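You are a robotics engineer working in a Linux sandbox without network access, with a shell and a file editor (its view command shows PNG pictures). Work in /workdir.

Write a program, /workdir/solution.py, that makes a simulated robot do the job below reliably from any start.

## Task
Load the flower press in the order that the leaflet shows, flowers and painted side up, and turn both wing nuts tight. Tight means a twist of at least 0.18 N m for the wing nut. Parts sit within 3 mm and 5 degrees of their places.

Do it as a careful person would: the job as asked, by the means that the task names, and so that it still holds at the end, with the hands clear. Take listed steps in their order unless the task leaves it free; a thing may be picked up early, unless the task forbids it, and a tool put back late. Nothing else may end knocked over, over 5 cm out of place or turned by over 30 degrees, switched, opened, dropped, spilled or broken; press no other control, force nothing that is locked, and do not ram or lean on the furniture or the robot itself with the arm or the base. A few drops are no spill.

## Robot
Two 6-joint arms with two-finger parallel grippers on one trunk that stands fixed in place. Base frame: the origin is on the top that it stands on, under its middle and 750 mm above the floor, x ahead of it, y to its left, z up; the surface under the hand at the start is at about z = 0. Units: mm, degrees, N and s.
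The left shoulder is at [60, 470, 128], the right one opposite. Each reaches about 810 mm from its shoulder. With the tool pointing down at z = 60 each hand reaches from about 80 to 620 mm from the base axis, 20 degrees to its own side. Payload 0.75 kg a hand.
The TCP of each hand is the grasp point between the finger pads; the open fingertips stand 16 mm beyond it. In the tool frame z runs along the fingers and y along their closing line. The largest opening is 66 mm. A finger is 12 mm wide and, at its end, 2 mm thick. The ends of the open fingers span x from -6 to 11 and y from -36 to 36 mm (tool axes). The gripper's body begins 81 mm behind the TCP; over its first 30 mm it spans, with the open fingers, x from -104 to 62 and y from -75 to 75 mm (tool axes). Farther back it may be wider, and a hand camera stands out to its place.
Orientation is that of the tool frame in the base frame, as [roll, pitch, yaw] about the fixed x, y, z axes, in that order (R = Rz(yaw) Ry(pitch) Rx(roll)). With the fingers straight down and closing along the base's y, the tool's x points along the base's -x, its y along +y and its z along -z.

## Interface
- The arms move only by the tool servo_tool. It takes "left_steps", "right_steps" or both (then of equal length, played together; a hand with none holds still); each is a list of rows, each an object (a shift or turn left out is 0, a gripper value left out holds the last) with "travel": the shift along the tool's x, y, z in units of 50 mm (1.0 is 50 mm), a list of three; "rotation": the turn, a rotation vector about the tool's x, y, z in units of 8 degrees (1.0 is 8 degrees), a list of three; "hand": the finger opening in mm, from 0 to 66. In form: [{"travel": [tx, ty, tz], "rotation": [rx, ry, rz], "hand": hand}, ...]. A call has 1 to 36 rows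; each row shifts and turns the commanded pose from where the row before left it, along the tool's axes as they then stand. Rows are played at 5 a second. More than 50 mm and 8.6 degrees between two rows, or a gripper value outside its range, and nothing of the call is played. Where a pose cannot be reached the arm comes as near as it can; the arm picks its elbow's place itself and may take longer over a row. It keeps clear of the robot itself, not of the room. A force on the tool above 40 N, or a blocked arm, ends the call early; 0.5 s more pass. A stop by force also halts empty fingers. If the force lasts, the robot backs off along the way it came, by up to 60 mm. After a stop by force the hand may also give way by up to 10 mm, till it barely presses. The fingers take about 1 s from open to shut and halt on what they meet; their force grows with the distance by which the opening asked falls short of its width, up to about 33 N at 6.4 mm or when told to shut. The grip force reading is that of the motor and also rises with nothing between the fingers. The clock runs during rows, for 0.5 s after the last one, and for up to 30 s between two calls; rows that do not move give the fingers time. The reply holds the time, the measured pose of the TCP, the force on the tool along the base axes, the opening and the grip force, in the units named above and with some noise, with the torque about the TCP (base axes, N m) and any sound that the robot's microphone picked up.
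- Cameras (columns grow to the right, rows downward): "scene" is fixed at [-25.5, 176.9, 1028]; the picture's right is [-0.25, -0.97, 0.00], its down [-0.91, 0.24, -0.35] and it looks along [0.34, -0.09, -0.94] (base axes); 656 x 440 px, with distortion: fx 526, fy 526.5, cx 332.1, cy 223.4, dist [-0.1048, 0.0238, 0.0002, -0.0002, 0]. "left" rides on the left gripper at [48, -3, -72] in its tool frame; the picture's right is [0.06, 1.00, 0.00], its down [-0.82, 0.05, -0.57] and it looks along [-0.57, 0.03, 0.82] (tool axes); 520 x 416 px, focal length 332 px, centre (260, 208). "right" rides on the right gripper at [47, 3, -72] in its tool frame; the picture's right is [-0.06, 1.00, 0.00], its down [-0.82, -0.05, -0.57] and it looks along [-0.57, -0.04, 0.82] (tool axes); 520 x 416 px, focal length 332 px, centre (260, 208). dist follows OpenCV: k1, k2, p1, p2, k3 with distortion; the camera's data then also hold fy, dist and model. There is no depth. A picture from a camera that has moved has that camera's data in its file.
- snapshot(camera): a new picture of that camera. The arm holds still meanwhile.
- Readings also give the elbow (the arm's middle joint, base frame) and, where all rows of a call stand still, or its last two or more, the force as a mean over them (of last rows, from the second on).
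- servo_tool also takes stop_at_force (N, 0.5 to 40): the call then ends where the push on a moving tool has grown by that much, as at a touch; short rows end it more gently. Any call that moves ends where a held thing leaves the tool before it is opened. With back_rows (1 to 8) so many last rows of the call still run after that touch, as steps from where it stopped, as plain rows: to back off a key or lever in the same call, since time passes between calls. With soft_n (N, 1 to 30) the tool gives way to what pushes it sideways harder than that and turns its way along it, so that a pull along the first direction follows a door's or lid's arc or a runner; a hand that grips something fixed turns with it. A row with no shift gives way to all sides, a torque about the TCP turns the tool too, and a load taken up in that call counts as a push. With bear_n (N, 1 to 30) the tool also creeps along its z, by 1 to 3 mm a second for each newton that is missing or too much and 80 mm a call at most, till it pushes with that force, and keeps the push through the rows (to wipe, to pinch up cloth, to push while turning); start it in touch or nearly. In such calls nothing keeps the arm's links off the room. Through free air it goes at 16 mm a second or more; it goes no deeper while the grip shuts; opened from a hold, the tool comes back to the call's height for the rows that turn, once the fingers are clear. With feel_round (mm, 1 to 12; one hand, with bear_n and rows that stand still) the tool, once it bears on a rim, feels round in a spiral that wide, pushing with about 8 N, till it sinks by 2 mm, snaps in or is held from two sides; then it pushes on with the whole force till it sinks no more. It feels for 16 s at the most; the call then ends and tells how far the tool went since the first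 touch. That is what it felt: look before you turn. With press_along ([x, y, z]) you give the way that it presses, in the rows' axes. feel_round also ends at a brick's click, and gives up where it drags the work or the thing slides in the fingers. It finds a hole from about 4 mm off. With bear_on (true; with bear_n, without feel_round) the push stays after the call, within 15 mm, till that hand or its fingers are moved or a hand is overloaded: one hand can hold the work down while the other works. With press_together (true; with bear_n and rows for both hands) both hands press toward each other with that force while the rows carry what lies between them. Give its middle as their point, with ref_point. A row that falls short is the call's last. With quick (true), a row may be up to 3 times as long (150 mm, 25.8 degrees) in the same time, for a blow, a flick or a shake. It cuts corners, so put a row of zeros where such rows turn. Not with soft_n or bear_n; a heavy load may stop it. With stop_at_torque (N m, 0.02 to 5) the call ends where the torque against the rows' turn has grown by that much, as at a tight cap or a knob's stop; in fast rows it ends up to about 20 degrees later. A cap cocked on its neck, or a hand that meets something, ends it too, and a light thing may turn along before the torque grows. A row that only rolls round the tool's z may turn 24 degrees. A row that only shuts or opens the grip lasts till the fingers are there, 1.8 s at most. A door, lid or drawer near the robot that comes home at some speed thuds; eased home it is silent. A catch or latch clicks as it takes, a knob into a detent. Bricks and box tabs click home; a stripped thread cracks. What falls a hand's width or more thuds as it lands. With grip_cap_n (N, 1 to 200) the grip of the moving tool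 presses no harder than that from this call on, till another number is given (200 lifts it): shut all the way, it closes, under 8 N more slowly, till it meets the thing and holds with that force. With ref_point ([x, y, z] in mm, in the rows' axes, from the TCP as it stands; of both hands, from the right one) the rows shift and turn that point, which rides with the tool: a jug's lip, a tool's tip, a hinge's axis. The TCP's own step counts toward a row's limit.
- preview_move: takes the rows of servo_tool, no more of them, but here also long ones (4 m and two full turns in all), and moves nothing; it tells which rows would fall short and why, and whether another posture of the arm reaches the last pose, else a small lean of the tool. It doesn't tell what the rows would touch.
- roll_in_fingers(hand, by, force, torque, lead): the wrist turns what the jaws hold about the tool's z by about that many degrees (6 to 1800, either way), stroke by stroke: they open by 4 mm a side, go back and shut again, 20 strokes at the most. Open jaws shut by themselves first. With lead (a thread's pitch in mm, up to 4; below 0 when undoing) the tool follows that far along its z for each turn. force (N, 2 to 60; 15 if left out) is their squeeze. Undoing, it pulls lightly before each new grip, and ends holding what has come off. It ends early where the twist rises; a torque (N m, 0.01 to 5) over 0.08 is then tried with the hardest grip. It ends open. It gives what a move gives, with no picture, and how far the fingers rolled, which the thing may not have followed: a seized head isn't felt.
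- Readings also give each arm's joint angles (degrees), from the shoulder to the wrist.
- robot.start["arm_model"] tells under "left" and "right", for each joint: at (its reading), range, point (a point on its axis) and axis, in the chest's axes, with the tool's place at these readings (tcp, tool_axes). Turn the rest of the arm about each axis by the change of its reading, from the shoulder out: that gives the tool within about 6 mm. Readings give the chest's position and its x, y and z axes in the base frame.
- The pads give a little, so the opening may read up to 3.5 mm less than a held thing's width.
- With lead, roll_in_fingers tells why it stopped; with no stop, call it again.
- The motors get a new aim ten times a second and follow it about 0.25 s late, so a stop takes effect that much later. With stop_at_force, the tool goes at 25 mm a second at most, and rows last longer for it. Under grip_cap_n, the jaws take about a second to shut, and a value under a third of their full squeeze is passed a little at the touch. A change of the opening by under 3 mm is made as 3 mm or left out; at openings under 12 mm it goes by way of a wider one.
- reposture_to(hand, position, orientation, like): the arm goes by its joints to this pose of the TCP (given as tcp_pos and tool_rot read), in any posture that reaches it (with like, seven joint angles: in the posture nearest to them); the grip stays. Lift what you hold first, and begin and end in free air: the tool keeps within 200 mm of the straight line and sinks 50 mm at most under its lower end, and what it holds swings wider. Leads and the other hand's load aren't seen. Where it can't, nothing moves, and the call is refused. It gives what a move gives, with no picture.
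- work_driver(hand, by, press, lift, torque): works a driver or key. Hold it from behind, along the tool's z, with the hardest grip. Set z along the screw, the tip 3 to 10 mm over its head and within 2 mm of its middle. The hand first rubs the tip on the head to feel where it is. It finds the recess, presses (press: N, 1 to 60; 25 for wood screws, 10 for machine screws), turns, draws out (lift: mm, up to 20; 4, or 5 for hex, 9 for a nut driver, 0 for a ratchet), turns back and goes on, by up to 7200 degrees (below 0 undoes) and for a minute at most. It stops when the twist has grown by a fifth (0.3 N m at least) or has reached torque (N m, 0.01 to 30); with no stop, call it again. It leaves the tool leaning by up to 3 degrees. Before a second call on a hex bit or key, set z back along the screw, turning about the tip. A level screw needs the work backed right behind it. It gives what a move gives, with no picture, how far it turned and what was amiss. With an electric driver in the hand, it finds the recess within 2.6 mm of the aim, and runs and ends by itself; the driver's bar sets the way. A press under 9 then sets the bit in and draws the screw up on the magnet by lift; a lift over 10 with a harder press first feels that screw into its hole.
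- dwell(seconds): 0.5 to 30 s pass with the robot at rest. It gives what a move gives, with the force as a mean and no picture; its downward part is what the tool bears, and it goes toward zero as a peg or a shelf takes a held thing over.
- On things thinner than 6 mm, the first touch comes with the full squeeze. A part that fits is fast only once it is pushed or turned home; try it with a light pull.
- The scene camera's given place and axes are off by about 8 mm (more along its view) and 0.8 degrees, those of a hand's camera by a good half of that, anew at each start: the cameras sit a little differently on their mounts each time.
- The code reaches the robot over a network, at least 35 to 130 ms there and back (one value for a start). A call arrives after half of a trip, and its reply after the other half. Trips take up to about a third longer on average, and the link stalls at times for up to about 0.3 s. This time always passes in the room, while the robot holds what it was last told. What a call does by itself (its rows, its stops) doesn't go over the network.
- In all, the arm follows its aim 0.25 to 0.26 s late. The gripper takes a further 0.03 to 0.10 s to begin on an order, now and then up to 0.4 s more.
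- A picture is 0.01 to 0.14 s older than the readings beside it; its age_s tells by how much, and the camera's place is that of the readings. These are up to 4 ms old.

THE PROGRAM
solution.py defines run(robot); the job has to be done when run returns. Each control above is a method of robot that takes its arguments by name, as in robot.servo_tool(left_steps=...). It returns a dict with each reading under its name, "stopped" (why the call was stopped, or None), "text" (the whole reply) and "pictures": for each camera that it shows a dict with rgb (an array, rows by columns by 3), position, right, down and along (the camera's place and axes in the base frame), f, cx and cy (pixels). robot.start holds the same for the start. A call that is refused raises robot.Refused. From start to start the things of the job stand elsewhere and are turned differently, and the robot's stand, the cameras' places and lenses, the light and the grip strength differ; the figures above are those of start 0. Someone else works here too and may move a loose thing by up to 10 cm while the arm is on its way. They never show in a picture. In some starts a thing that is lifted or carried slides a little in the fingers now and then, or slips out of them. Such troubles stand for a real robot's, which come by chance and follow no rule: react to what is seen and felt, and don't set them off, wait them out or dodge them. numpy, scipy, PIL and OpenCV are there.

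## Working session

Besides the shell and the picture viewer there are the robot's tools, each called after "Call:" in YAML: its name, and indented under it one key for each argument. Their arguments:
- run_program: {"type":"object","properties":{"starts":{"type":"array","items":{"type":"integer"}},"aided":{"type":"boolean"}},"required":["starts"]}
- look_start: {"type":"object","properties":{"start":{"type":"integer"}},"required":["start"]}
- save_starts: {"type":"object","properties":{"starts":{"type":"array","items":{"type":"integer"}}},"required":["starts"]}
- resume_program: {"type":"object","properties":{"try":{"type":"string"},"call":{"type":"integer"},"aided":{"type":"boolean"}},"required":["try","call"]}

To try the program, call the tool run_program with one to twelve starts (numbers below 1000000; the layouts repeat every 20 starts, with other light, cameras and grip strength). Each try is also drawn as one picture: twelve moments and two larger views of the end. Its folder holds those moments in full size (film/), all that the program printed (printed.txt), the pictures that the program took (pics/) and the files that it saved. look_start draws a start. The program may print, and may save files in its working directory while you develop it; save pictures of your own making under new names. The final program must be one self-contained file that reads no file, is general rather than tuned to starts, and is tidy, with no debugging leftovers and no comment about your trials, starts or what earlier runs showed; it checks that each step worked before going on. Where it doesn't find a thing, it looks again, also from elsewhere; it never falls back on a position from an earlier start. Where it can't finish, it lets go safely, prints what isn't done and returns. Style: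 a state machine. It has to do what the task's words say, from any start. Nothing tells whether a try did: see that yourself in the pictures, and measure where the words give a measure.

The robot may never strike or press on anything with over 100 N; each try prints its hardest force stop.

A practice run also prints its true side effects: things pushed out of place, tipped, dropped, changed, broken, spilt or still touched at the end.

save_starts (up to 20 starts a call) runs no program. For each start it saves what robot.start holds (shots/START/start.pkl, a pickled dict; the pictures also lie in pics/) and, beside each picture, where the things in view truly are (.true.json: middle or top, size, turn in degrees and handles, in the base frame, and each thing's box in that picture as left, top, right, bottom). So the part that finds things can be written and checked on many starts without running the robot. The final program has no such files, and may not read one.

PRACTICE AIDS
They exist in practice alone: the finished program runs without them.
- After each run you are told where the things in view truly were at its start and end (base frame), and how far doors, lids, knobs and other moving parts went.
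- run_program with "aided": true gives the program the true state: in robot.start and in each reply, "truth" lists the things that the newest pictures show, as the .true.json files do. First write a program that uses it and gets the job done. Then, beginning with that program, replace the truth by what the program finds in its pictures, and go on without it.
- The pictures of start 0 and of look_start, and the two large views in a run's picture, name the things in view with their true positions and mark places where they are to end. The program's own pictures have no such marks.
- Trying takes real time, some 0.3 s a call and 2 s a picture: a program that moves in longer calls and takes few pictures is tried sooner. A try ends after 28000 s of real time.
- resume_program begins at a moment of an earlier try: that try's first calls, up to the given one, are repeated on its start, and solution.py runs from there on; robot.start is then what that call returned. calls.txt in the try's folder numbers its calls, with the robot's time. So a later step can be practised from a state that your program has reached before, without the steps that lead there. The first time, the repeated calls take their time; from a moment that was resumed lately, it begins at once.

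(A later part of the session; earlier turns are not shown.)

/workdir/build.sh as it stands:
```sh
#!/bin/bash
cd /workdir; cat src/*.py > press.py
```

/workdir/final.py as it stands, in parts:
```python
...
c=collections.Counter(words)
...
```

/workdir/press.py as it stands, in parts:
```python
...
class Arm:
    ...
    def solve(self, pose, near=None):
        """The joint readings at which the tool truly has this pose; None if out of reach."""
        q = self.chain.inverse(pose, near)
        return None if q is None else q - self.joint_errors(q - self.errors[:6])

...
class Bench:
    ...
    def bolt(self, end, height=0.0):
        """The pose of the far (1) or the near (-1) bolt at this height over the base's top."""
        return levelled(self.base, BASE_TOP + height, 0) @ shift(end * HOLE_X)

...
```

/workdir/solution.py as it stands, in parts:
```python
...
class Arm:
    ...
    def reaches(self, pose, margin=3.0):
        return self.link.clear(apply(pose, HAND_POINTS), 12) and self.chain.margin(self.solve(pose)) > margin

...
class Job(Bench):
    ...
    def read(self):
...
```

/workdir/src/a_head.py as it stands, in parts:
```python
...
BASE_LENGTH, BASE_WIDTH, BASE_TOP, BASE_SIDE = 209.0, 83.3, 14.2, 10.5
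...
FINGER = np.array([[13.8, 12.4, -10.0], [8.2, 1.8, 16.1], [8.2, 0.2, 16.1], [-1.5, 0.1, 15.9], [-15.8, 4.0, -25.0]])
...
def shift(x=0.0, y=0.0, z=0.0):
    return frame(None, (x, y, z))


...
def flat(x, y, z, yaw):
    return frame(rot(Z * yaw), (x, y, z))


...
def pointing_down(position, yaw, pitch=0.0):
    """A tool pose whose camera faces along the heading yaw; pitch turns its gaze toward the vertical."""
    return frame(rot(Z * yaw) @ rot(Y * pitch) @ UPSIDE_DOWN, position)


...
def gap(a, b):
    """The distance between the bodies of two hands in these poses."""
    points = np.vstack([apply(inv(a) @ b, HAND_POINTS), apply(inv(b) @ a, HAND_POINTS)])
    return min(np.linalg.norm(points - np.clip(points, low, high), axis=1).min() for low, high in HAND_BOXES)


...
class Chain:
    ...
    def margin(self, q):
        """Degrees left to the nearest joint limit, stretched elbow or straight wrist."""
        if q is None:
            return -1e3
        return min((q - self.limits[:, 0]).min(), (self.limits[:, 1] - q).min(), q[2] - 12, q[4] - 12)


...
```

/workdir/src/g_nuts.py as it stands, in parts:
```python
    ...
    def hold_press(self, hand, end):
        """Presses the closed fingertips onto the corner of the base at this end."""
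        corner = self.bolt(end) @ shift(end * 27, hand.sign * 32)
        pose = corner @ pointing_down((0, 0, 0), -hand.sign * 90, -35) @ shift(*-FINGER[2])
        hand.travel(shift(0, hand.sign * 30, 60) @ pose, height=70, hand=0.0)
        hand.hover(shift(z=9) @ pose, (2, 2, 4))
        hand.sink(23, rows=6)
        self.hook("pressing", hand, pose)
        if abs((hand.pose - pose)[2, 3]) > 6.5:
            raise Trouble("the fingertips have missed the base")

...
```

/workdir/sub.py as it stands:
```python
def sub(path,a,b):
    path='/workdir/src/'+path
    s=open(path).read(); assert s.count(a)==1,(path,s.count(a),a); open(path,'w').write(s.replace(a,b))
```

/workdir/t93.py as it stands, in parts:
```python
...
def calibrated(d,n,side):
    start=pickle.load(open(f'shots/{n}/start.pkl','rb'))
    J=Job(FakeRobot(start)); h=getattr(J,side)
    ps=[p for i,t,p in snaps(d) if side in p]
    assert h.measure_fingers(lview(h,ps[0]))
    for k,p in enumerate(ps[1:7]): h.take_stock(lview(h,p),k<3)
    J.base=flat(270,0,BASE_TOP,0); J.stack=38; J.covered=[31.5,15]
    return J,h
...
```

```bash
cd /workdir; cat > t98.py <<'E'
from t93 import *
d='runs/063_start216'
J,h=calibrated(d,216,'left'); print(h.errors, h.chain.shoulder)
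print([ (k,getattr(h.chain,k)) for k in vars(h.chain) if k in ('limits','range','ranges','low','high')])
for bx,by,yaw in ((272,-10,9),(270,0,0),(258,0,0),(250,-14,9),(250,-8,-9),(290,14,0)):
  J.base=flat(bx,by,BASE_TOP,yaw)
  for end in (-1,1):
    print('base',bx,by,yaw,'end',end)
    corner=J.bolt(end)@shift(end*27,32)
    for pitch in (-35,-25,-45):
      row=[]
      for sw in (0,15,-15,30,-30):
        pose=corner@pointing_down((0,0,0),-90+sw,pitch)@shift(*-FINGER[2])
        ps=[shift(0,30,60)@pose,shift(z=9)@pose,pose]
        row.append([round(float(h.chain.margin(h.solve(p))),1) for p in ps])
      print('  ',pitch,row)
    pose=corner@pointing_down((0,0,0),-90,-35)@shift(*-FINGER[2])
    print('   q',h.solve(shift(z=9)@pose), pose[:3,3])
E
python3 t98.py; grep -n "class Chain" -A75 src/a_head.py; grep -n "def pointing_down" -A6 src/a_head.py; grep -n "WORK_X" src/*.py
```

```text
[ 0.03  0.19  0.33 -3.59  2.66  0.25 -0.69  0.13  2.64 -1.15 -1.12 -0.01  0.41 -0.13] [ 60.  470.1 128. ]
[('limits', array([[-175.,  175.],
       [-104.,   70.],
       [   2.,  178.],
       [-175.,  175.],
       [-105.,  126.],
       [-175.,  175.]]))]
base 272 -10 9 end -1
   -35 [[7.3, -0.2, -1.8], [8.4, 2.0, 0.6], [14.4, 7.8, 6.6], [16.9, 11.8, 10.8], [25.0, 19.1, 18.0]]
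   -25 [[22.1, 15.4, 13.9], [22.6, 16.2, 14.7], [25.5, 18.9, 17.5], [26.9, 21.1, 19.7], [31.7, 25.4, 24.1]]
   -45 [[-6.7, -20.2, -21.2], [-3.2, -4.1, -3.7], [8.2, 4.8, 4.7], [12.0, 10.0, 9.8], [23.1, 18.8, 18.3]]
   q [ 74.73  14.81 116.01  18.04  11.76 -19.39] [172.57   9.2   32.09]
base 272 -10 9 end 1
   -35 [[21.9, 15.6, 14.5], [13.2, 6.5, 5.2], [33.0, 27.0, 26.0], [10.4, 4.4, 3.0], [44.8, 37.8, 37.0]]
   -25 [[32.3, 26.2, 24.9], [27.5, 21.5, 20.2], [39.3, 33.5, 32.3], [26.2, 20.6, 19.2], [44.8, 37.0, 36.2]]
   -45 [[16.0, 10.9, 10.4], [1.5, -3.8, -4.1], [30.6, 25.3, 24.7], [-5.8, -10.0, -10.5], [44.7, 37.3, 36.3]]
   q [ 48.37  24.6   99.92  41.4   27.55 -61.77] [360.23  38.92  32.09]
base 270 0 0 end -1
   -35 [[10.5, 3.0, 1.7], [5.4, -2.9, -4.6], [20.7, 14.1, 13.0], [9.8, 3.4, 2.2], [32.0, 25.8, 24.7]]
   -25 [[22.7, 15.2, 13.7], [20.4, 13.0, 11.4], [28.2, 21.1, 19.7], [22.3, 15.4, 13.9], [35.5, 28.8, 27.5]]
   -45 [[3.2, 0.5, 0.9], [-10.5, -19.7, -21.5], [18.5, 14.2, 14.0], [1.7, 1.1, 1.4], [32.5, 27.5, 26.9]]
   q [ 70.28  11.94 120.48  43.09  14.98 -54.76] [174.8   34.52  32.09]
base 270 0 0 end 1
   -35 [[28.9, 22.9, 21.8], [18.4, 12.0, 10.9], [40.5, 34.9, 33.9], [11.6, 5.2, 3.8], [41.4, 33.7, 32.9]]
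   -25 [[36.9, 31.1, 29.9], [30.6, 24.7, 23.4], [44.9, 37.3, 36.5], [27.1, 21.4, 20.0], [41.2, 33.5, 32.8]]
   -45 [[25.0, 19.9, 19.3], [10.3, 5.3, 4.8], [39.4, 34.2, 33.6], [-3.1, -9.2, -9.8], [40.4, 32.6, 31.7]]
   q [ 46.45  27.36  95.19  43.94  34.85 -72.13] [364.8   34.52  32.09]
base 258 0 0 end -1
   -35 [[9.6, 1.9, 0.6], [5.3, -3.0, -4.7], [19.5, 12.8, 11.7], [10.5, 4.3, 3.1], [30.7, 24.5, 23.5]]
   -25 [[22.1, 14.6, 13.1], [20.3, 12.8, 11.2], [27.3, 20.2, 18.8], [22.6, 15.7, 14.2], [34.5, 27.8, 26.5]]
   -45 [[1.5, -0.7, -0.2], [-10.6, -20.2, -22.0], [17.0, 12.9, 12.7], [3.4, 2.5, 2.8], [31.1, 26.2, 25.6]]
   q [ 72.2   11.37 121.35  41.46  13.87 -51.68] [162.8   34.52  32.09]
base 258 0 0 end 1
   -35 [[27.6, 21.5, 20.5], [17.3, 10.8, 9.6], [39.2, 33.4, 32.5], [10.8, 4.3, 2.8], [43.1, 35.3, 34.4]]
   -25 [[35.7, 29.8, 28.6], [29.6, 23.5, 22.2], [43.6, 37.9, 36.8], [26.3, 20.5, 19.1], [42.9, 35.1, 34.4]]
   -45 [[23.8, 18.6, 18.1], [9.0, 4.1, 3.7], [38.1, 32.9, 32.3], [-4.2, -10.5, -11.0], [42.1, 34.1, 33.2]]
   q [ 47.6   26.06  97.43  44.43  33.5  -71.96] [352.8   34.52  32.09]
base 250 -14 9 end -1
   -35 [[6.7, -0.8, -2.4], [9.6, 3.4, 2.1], [12.6, 5.9, 4.7], [18.9, 13.8, 12.8], [22.9, 16.9, 15.9]]
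   -25 [[21.8, 15.1, 13.6], [23.1, 16.8, 15.3], [24.5, 17.9, 16.5], [27.9, 22.2, 20.8], [30.3, 24.0, 22.7]]
   -45 [[-8.8, -18.3, -19.8], [-0.3, -1.6, -1.3], [5.3, 2.2, 2.3], [14.9, 12.6, 12.3], [20.3, 16.3, 15.9]]
   q [ 78.28  14.63 116.29  10.01  11.17  -8.69] [150.57   5.2   32.09]
base 250 -14 9 end 1
   -35 [[19.8, 13.3, 12.2], [11.6, 4.7, 3.4], [30.7, 24.6, 23.6], [10.0, 4.1, 2.7], [42.3, 36.6, 35.7]]
   -25 [[30.5, 24.3, 23.0], [26.2, 20.1, 18.7], [37.3, 31.3, 30.1], [25.5, 19.8, 18.4], [45.5, 39.1, 38.3]]
   -45 [[13.5, 8.5, 8.1], [-1.0, -6.2, -6.4], [28.1, 22.9, 22.4], [-5.3, -8.1, -8.3], [42.2, 37.0, 36.3]]
   q [ 51.01  22.88 102.85  41.21  25.26 -59.8 ] [338.23  34.92  32.09]
base 250 -8 -9 end -1
   -35 [[15.0, 7.9, 6.8], [6.6, -1.9, -3.4], [26.1, 19.5, 18.5], [6.2, -1.6, -3.1], [37.3, 31.1, 30.1]]
   -25 [[24.6, 17.1, 15.6], [20.6, 12.8, 11.2], [31.2, 24.1, 22.8], [20.4, 12.9, 11.3], [38.9, 32.3, 31.0]]
   -45 [[11.0, 7.6, 7.6], [-4.8, -5.5, -4.4], [25.6, 21.0, 20.5], [-6.1, -5.0, -3.9], [38.9, 33.7, 33.1]]
   q [ 69.28  11.47 121.2   51.28  19.89 -70.72] [161.37  40.99  32.09]
base 250 -8 -9 end 1
   -35 [[34.1, 28.6, 27.6], [23.0, 17.2, 16.1], [42.9, 34.9, 34.1], [14.4, 8.3, 7.0], [37.2, 29.3, 28.6]]
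   -25 [[40.9, 35.6, 34.4], [33.8, 28.3, 27.0], [41.8, 33.8, 33.1], [29.0, 23.5, 22.2], [37.6, 29.6, 29.0]]
   -45 [[31.2, 26.3, 25.6], [16.5, 11.6, 11.1], [42.7, 34.5, 33.6], [2.2, -3.0, -3.5], [35.9, 27.8, 27.0]]
   q [ 48.36  30.56  89.57  43.79  40.62 -76.81] [349.03  11.26  32.09]
base 290 14 0 end -1
   -35 [[12.3, 4.6, 3.4], [5.5, -3.2, -4.9], [22.9, 16.0, 15.0], [7.9, 1.1, -0.3], [34.2, 27.7, 26.7]]
   -25 [[23.3, 15.5, 14.0], [20.2, 12.4, 10.8], [29.3, 21.9, 20.6], [21.2, 14.0, 12.4], [36.8, 29.9, 28.6]]
   -45 [[6.6, 3.4, 3.7], [-8.9, -20.9, -22.6], [21.6, 16.9, 16.6], [-1.6, -1.3, -0.7], [35.3, 30.0, 29.3]]
   q [ 66.26  11.11 121.74  47.8   16.62 -62.62] [194.8   48.52  32.09]
base 290 14 0 end 1
   -35 [[31.0, 24.9, 23.9], [20.3, 13.8, 12.7], [42.8, 37.1, 36.1], [12.5, 5.9, 4.6], [40.1, 32.6, 31.8]]
   -25 [[38.4, 32.5, 31.3], [31.7, 25.7, 24.4], [44.2, 36.6, 35.8], [27.6, 21.7, 20.4], [40.2, 32.7, 32.0]]
   -45 [[27.7, 22.4, 21.8], [13.0, 7.8, 7.4], [42.0, 36.8, 36.1], [-0.9, -6.8, -7.3], [38.9, 31.3, 30.4]]
   q [ 43.35  28.04  93.99  44.35  36.94 -74.78] [384.8   48.52  32.09]
170:class Chain:
171-    """The kinematics of one arm."""
172-
173-    MOVING = [0, 1, 3, 4, 5, 6]
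174-
175-    def __init__(self, start, side):
176-        model = start["arm_model"][side]
177-        chest = frame(np.array(start["chest axes"]).T, start["chest position"])
178-        self.home = np.array(model["at"])[self.MOVING]
179-        self.limits = np.array(model["range"])[self.MOVING]
180-        self.points = apply(chest, np.array(model["point"])[self.MOVING])
181-        self.axes = unit(np.array(model["axis"])[self.MOVING] @ chest[:3, :3].T)
182-        self.tool = read_pose(start, side)
183-        self.shoulder = self.points[1]
184-
185-    def forward(self, q):
186-        """The tool's pose, and each joint's axis and a point on it."""
187-        pose, axes, points = np.eye(4), [], []
188-        for axis, point, angle in zip(self.axes, self.points, q - self.home):
189-            axes.append(pose[:3, :3] @ axis)
190-            points.append(pose[:3, :3] @ point + pose[:3, 3])
191-            rotation = rot(axis * angle)
192-            pose = pose @ frame(rotation, point - rotation @ point)
193-        return pose @ self.tool, np.array(axes), np.array(points)
194-
195-    def pose(self, q):
196-        return self.forward(q)[0]
197-
198-    def jacobian(self, q):
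199-        pose, axes, points = self.forward(q)
200-        return pose, np.vstack([np.radians(np.cross(axes, pose[:3, 3] - points)).T, axes.T])
201-
202-    def inverse(self, pose, q=None):
203-        """Joint angles for a pose, elbow up and wrist unflipped unless q says otherwise; None if there are none."""
204-        seeded = q is not None
205-        if not seeded:
206-            q = self.home * [1, 1, 1, 0, 1, 1]
207-            way, was = pose[:2, 3] - self.shoulder[:2], self.tool[:2, 3] - self.shoulder[:2]
208-            q[0] += self.axes[0, 2] * wrap(np.degrees(np.arctan2(way[1], way[0]) - np.arctan2(was[1], was[0])))
209-            rest = self.pose(q)[:3, :3].T @ pose[:3, :3]
210-            spin = np.degrees(np.arctan2(rest[1, 0] - rest[0, 1], rest[0, 0] + rest[1, 1]))
211-            q[5] += spin * np.sign(self.axes[5] @ self.tool[:3, 2])
212-        for _ in range(40):
213-            now, jac = self.jacobian(q)
214-            error = np.r_[pose[:3, 3] - now[:3, 3], rotvec(pose[:3, :3] @ now[:3, :3].T)]
215-            if np.abs(error).max() < 2e-3:
216-                return q if seeded else np.r_[q[:5], wrap(q[5])]
217-            change = np.linalg.solve(jac.T @ jac + 1e-6 * np.eye(6), jac.T @ error)
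218-            q = q + change * min(1.0, 20 / np.abs(change).max())
219-        return None
220-
221-    def margin(self, q):
222-        """Degrees left to the nearest joint limit, stretched elbow or straight wrist."""
223-        if q is None:
224-            return -1e3
225-        return min((q - self.limits[:, 0]).min(), (self.limits[:, 1] - q).min(), q[2] - 12, q[4] - 12)
226-
227-
228-def read_pose(reply, side):
229-    roll, pitch, yaw = reply[side + "_tool_rot"]
230-    return frame(rot(Z * yaw) @ rot(Y * pitch) @ rot(X * roll), reply[side + "_tcp_pos"])
231-
232-
233-def camera_pose(picture):
234-    u, _, vt = np.linalg.svd(np.array([picture["right"], picture["down"], picture["along"]], float).T)
235-    return frame(u @ vt, picture["position"])
236-
137:def pointing_down(position, yaw, pitch=0.0):
138-    """A tool pose whose camera faces along the heading yaw; pitch turns its gaze toward the vertical."""
139-    return frame(rot(Z * yaw) @ rot(Y * pitch) @ UPSIDE_DOWN, position)
140-
141-
142-def astride(point, across, down, depth):
143-    """The tool pose that closes along across, points as near to down as it can, and has a point at this depth."""
src/a_head.py:40:WORK_X, BASE_GYRATION = 270.0, 105.0
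src/d_hand.py:15:        pose = pointing_down((WORK_X, self.sign * 205, 200), -self.sign * 90)
src/e_job.py:84:                over = np.maximum(y + half - self.lane[0], self.lane[1] - y + half).clip(0) + (WORK_X - 40 - x).clip(0)
src/e_job.py:86:                cost = ((x[-1] - WORK_X) ** 2 + y[-1] ** 2 + (1.7 * skew) ** 2 + (y[-1] + HOLE_X * np.radians(skew)) ** 2
src/g_nuts.py:114:        taker, meeting = giver.other, pointing_down((WORK_X, giver.sign * 125, 110), giver.sign * 55, -40)
src/g_nuts.py:146:        taker.move(pointing_down((WORK_X, taker.sign * 20, 140), 0), step=25, rest=2)
src/h_states.py:82:            if self.base_near(shift(WORK_X), 12 * slack, 9 * slack) and abs(self.bolt(1)[1, 3]) < 8 * slack:
src/h_states.py:85:                self.slide_press(levelled(shift(WORK_X), BASE_TOP, heading(self.base)))
```

```bash
cd /workdir; grep -n "def gap" -A14 src/*.py; grep -n "HAND_POINTS" -A3 src/a_head.py | head -20; cat > t99.py <<'E'
from t93 import *
d='runs/063_start216'
J,h=calibrated(d,216,'left')
for bx,by,yaw in ((272,-10,9),(270,0,0),(258,-15,14),(258,15,-14),(290,-25,20)):
  J.base=flat(bx,by,BASE_TOP,yaw)
  for end in (-1,1):
    corner=J.bolt(end)@shift(end*27,32)
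    row=[]
    for pitch in (-35,-31,-27,-23):
        pose=corner@pointing_down((0,0,0),-90,pitch)@shift(*-FINGER[2])
        spot=J.bolt(-end)[:3,3]
        g=min(gap(pose,pointing_down((*spot[:2],z),a)) for a in range(0,360,15) for z in (80,100,130))
        row.append((pitch,round(float(h.chain.margin(h.solve(shift(z=9)@pose))),1),round(float(g))))
    print(bx,by,yaw,end,row)
E
python3 t99.py
```

```text
src/a_head.py:154:def gap(a, b):
src/a_head.py-155-    """The distance between the bodies of two hands in these poses."""
src/a_head.py-156-    points = np.vstack([apply(inv(a) @ b, HAND_POINTS), apply(inv(b) @ a, HAND_POINTS)])
src/a_head.py-157-    return min(np.linalg.norm(points - np.clip(points, low, high), axis=1).min() for low, high in HAND_BOXES)
src/a_head.py-158-
src/a_head.py-159-
src/a_head.py-160-def gauss_newton(residuals, x, rounds, step=0.01):
src/a_head.py-161-    """Minimises the sum of squares of what residuals(x) gives; returns x and the normal matrix."""
src/a_head.py-162-    for _ in range(rounds):
src/a_head.py-163-        r = residuals(x)
src/a_head.py-164-        jac = np.stack([(residuals(x + e * step) - r) / step for e in np.eye(len(x))], 1)
src/a_head.py-165-        normal = jac.T @ jac + 1e-9 * np.eye(len(x))
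src/a_head.py-166-        x = x - np.linalg.solve(normal, jac.T @ r)
src/a_head.py-167-    return x, normal
src/a_head.py-168-
34:HAND_POINTS = np.array([point for low, high in HAND_BOXES for point in itertools.product(*np.linspace(low, high, 5).T)])
35-
36-# The leaflet is a standing tent card. Its frame lies in the middle of its front foot, with x toward its back.
37-LEAFLET_WIDTH, LEAFLET_HEIGHT, LEAFLET_LEAN = 420.0, 265.0, 28.0
--
156:    points = np.vstack([apply(inv(a) @ b, HAND_POINTS), apply(inv(b) @ a, HAND_POINTS)])
157-    return min(np.linalg.norm(points - np.clip(points, low, high), axis=1).min() for low, high in HAND_BOXES)
158-
159-
272 -10 9 -1 [(-35, -0.2, 15), (-31, 6.0, 12), (-27, 12.3, 8), (-23, 18.5, 4)]
272 -10 9 1 [(-35, 15.6, 14), (-31, 19.4, 13), (-27, 23.8, 6), (-23, 28.7, 3)]
270 0 0 -1 [(-35, 3.0, 15), (-31, 7.4, 12), (-27, 12.5, 8), (-23, 18.0, 4)]
270 0 0 1 [(-35, 22.9, 14), (-31, 25.7, 11), (-27, 29.1, 8), (-23, 33.1, 4)]
258 -15 14 -1 [(-35, 0.2, 14), (-31, 6.6, 12), (-27, 13.0, 8), (-23, 19.3, 5)]
258 -15 14 1 [(-35, 10.1, 14), (-31, 14.6, 11), (-27, 19.7, 8), (-23, 25.2, 2)]
258 15 -14 -1 [(-35, 12.9, 14), (-31, 14.5, 12), (-27, 17.1, 9), (-23, 20.5, 2)]
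258 15 -14 1 [(-35, 33.4, 14), (-31, 35.0, 12), (-27, 37.2, 8), (-23, 36.6, 4)]
290 -25 20 -1 [(-35, 3.3, 15), (-31, 9.6, 14), (-27, 16.0, 7), (-23, 22.4, 5)]
290 -25 20 1 [(-35, 9.2, 14), (-31, 14.5, 11), (-27, 20.1, 7), (-23, 26.0, 4)]
```

```bash
cd /workdir; for r in 051 059 062 063; do grep -H -v -e "is in its place" -e "is tight" -e "loaded and tight" runs/${r}_*/printed.txt | grep -E "^[^ ]*:(survey|read|check_base|fetch_base|study|fit_part|check_part|fetch_nut|pass_nut|fit_nut|tighten|put_back|clearing|Not done)" | cut -c1-170 | uniq -c; done; grep -n "def slide_press" -A42 src/e_job.py
```

```text
      1 runs/051_start110/printed.txt:tighten: the wrist was stopped while turning a nut
      5 runs/051_start110/printed.txt:tighten: the fingertips have missed the base
      1 runs/051_start110/printed.txt:Not done: tighten a nut, tighten a nut, tighten a nut
      1 runs/051_start113/printed.txt:tighten: the wrist was stopped while turning a nut
      2 runs/051_start115/printed.txt:fetch_base: the left arm was stopped on its way
      4 runs/051_start115/printed.txt:fetch_base: the base does not come to the work place
      1 runs/051_start115/printed.txt:Not done: fit a card, fit a lavender, fit a card, fit a fern, fit a card, fit a daisy, fit a card, fit a board, fit a spacer, fit a spacer, 
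      6 runs/051_start116/printed.txt:fetch_nut: no loose wing nut is to be seen
      1 runs/051_start116/printed.txt:Not done: fit a nut, tighten a nut, tighten a nut, tighten a nut, put the press back
      1 runs/051_start118/printed.txt:tighten: the wrist was stopped while turning a nut
      1 runs/051_start119/printed.txt:pass_nut: the left hand cannot reach [ 272. -122.  102.]
      1 runs/051_start119/printed.txt:tighten: the wrist was stopped while turning a nut
      1 runs/059_start204/printed.txt:pass_nut: the hands do not line up
      5 runs/059_start204/printed.txt:fetch_nut: no loose wing nut is to be seen
      1 runs/059_start204/printed.txt:Not done: fit a nut, tighten a nut, tighten a nut, tighten a nut, put the press back
      2 runs/059_start207/printed.txt:tighten: the wrist was stopped while turning a nut
      2 runs/059_start208/printed.txt:fetch_nut: no loose wing nut is to be seen
      1 runs/059_start208/printed.txt:tighten: the wrist was stopped while turning a nut
      1 runs/062_start175/printed.txt:fit_part: the spacer has slipped out
      1 runs/062_start179/printed.txt:fetch_nut: the wing nut has slipped out
      2 runs/063_start216/printed.txt:tighten: the left hand cannot reach [177.   7.  41.]
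      1 runs/063_start216/printed.txt:tighten: the left hand cannot reach [176.   7.  41.]
      1 runs/063_start216/printed.txt:tighten: the left hand cannot reach [177.   7.  41.]
      2 runs/063_start216/printed.txt:tighten: the left hand cannot reach [176.   7.  41.]
      1 runs/063_start216/printed.txt:Not done: tighten a nut, tighten a nut, put the press back
      1 runs/063_start217/printed.txt:tighten: the wrist was stopped while turning a nut
      1 runs/063_start221/printed.txt:fit_nut: the nut sits askew in the fingers
118:    def slide_press(self, goal):
119-        """Takes the loaded press by its board, turns it and slides it to a pose."""
120-        hand = min(self.hands, key=lambda hand: max(apart(end, shift(*hand.chain.shoulder)) for end in (goal, self.base)))
121-        self.find_base(hand)
122-        self.home = self.base if self.home is None else self.home
123-        swing, middle = wrap(heading(goal) - heading(self.base)), self.base[:3, 3]
124-        yaw = heading(levelled(self.base, 0, hand.outward(middle) - swing / 2))
125-        grasp = pointing_down(middle + Z * (self.stack - THICKNESS["board"] + 1 + TIP_Z), yaw) @ shift(-TIP_X)
126-        hand.travel(shift(z=50) @ grasp, hand=OPEN)
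127-        hand.touch_down(grasp, 20, (4, 2, 5))
128-        if abs(hand.grip(0) - PLATE_WIDTH + 1.5) > 3.5:
129-            raise Trouble("the press was missed")
130-        held = inv(self.base) @ shift(z=3) @ grasp
131-        hand.move(self.base @ turn(Z, swing) @ held, goal @ held, step=12, rest=2)
132-        self.base = levelled(hand.pose @ inv(held), BASE_TOP, heading(goal))
133-        hand.grip(OPEN)
134-        hand.back_out()
135-        self.find_base(hand)
136-
137-    def study_base(self):
138-        """Calibrates both arms on the base, and learns how to turn the watcher's sight of it into the worker's."""
139-        near, aside = {}, {}
140-        for hand in self.hands:
141-            self.use(hand)
142-            name, middle, yaw = ("base", len(hand.sightings)), self.base[:3, 3], wrap(heading(self.base), 180)
143-            views = [hand.view_from(middle, yaw - hand.sign * swing, 240, 15) for swing in (180, 90)]
144-            for back in (100, 60):
145-                hand.travel(pointing_down((middle[0] - back, middle[1], TRAVEL_Z), yaw), rest=3)
146-                views.append(hand.look())
147-            hand.stand_by()
148-            views.append(hand.look())
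149-            hand.doubt = 3.0
150-            fits = [self.base_in(view, search=False) for view in views]
151-            if not all(fits[2:]):
152-                raise Trouble("the base is not where it was")
153-            for view, fit in zip(views, fits):
154-                if fit:
155-                    hand.note(view, name, BASE_TOP, fit)
156-            hand.calibrate()
157-            hand.doubt = 1.0
158-            near[hand], aside[hand] = views[2:4], views[4]
159-        self.align_arms([self.sight(near[hand]) for hand in self.hands])
160-        for hand in self.hands:
```

```bash
cd /workdir; python3 - <<'E'
from sub import sub
sub('g_nuts.py','''        pose = corner @ pointing_down((0, 0, 0), -hand.sign * 90, -35) @ shift(*-FINGER[2])
''','''        poses = [corner @ pointing_down((0, 0, 0), -hand.sign * 90, pitch) @ shift(*-FINGER[2]) for pitch in (-35, -32, -29)]
        pose = next((pose for pose in poses if hand.reaches(shift(z=9) @ pose, 2.0)), poses[-1])
''')
sub('g_nuts.py','''onto the corner of the base at this end."""''','''onto the corner of the base at this end, leaning as far aside as the wrist allows."""''')
E
./build.sh && python3 final.py; diff solution.py old/solution_063.py; awk '{ if (length($0)>m) m=length($0) } END {print m}' old/solution_063.py;  awk '{ if (length($0)>m) m=length($0) } END {print m}' solution.py
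cat > t100.py <<'E'
from t93 import *
d='runs/063_start216'
J,h=calibrated(d,216,'left')
import collections
rng=np.random.default_rng(0); c=collections.Counter()
for _ in range(500):
  bx,by,yaw=270+rng.uniform(-28,28),rng.uniform(-28,28),rng.uniform(-21,21)
  J.base=flat(bx,by,BASE_TOP,yaw)
  for end in (-1,1):
    corner=J.bolt(end)@shift(end*27,32)
    poses=[corner@pointing_down((0,0,0),-90,p)@shift(*-FINGER[2]) for p in (-35,-32,-29)]
    k=next((i for i,p in enumerate(poses) if h.reaches(shift(z=9)@p,2.0)),3)
    p=poses[min(k,2)]
    ok=all(h.chain.margin(h.solve(q))>=0 for q in (shift(0,30,60)@p,shift(z=9)@p))
    c[end,k,ok]+=1
print(sorted(c.items()))
E
python3 t100.py
```

```text
unused in outline {'eye'}
undefined set()
long [1770] lines 2042
1770c1770
<         """Presses the closed fingertips onto the corner of the base at this end, leaning as far aside as the wrist allows."""
---
>         """Presses the closed fingertips onto the corner of the base at this end."""
1772,1773c1772
<         poses = [corner @ pointing_down((0, 0, 0), -hand.sign * 90, pitch) @ shift(*-FINGER[2]) for pitch in (-35, -32, -29)]
<         pose = next((pose for pose in poses if hand.reaches(shift(z=9) @ pose, 2.0)), poses[-1])
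---
>         pose = corner @ pointing_down((0, 0, 0), -hand.sign * 90, -35) @ shift(*-FINGER[2])
125
126
[((-1, 0, True), 285), ((-1, 1, True), 201), ((-1, 2, True), 14), ((1, 0, True), 500)]
```

```bash
cd /workdir; python3 - <<'E'
from sub import sub
sub('g_nuts.py','''onto the corner of the base at this end, leaning as far aside as the wrist allows."""''','''onto the corner of the base at this end, leaning aside as far as the wrist can."""''')
E
./build.sh && python3 final.py; python3 -c "import ast;ast.parse(open('solution.py').read())"; sed -n 1768,1781p solution.py; cp solution.py old/solution_064.py; cp -r src old/src_064; grep -c hook solution.py
```

```text
unused in outline {'eye'}
undefined set()
long [] lines 2042

    def hold_press(self, hand, end):
        """Presses the closed fingertips onto the corner of the base at this end, leaning aside as far as the wrist can."""
        corner = self.bolt(end) @ shift(end * 27, hand.sign * 32)
        poses = [corner @ pointing_down((0, 0, 0), -hand.sign * 90, pitch) @ shift(*-FINGER[2]) for pitch in (-35, -32, -29)]
        pose = next((pose for pose in poses if hand.reaches(shift(z=9) @ pose, 2.0)), poses[-1])
        hand.travel(shift(0, hand.sign * 30, 60) @ pose, height=70, hand=0.0)
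        hand.hover(shift(z=9) @ pose, (2, 2, 4))
        hand.sink(23, rows=6)
        if abs((hand.pose - pose)[2, 3]) > 6.5:
            raise Trouble("the fingertips have missed the base")

    def nut_on(self, hand, end):
        """Looks from above at the nut on a bolt; returns its pose, or None if there is none."""
0
```

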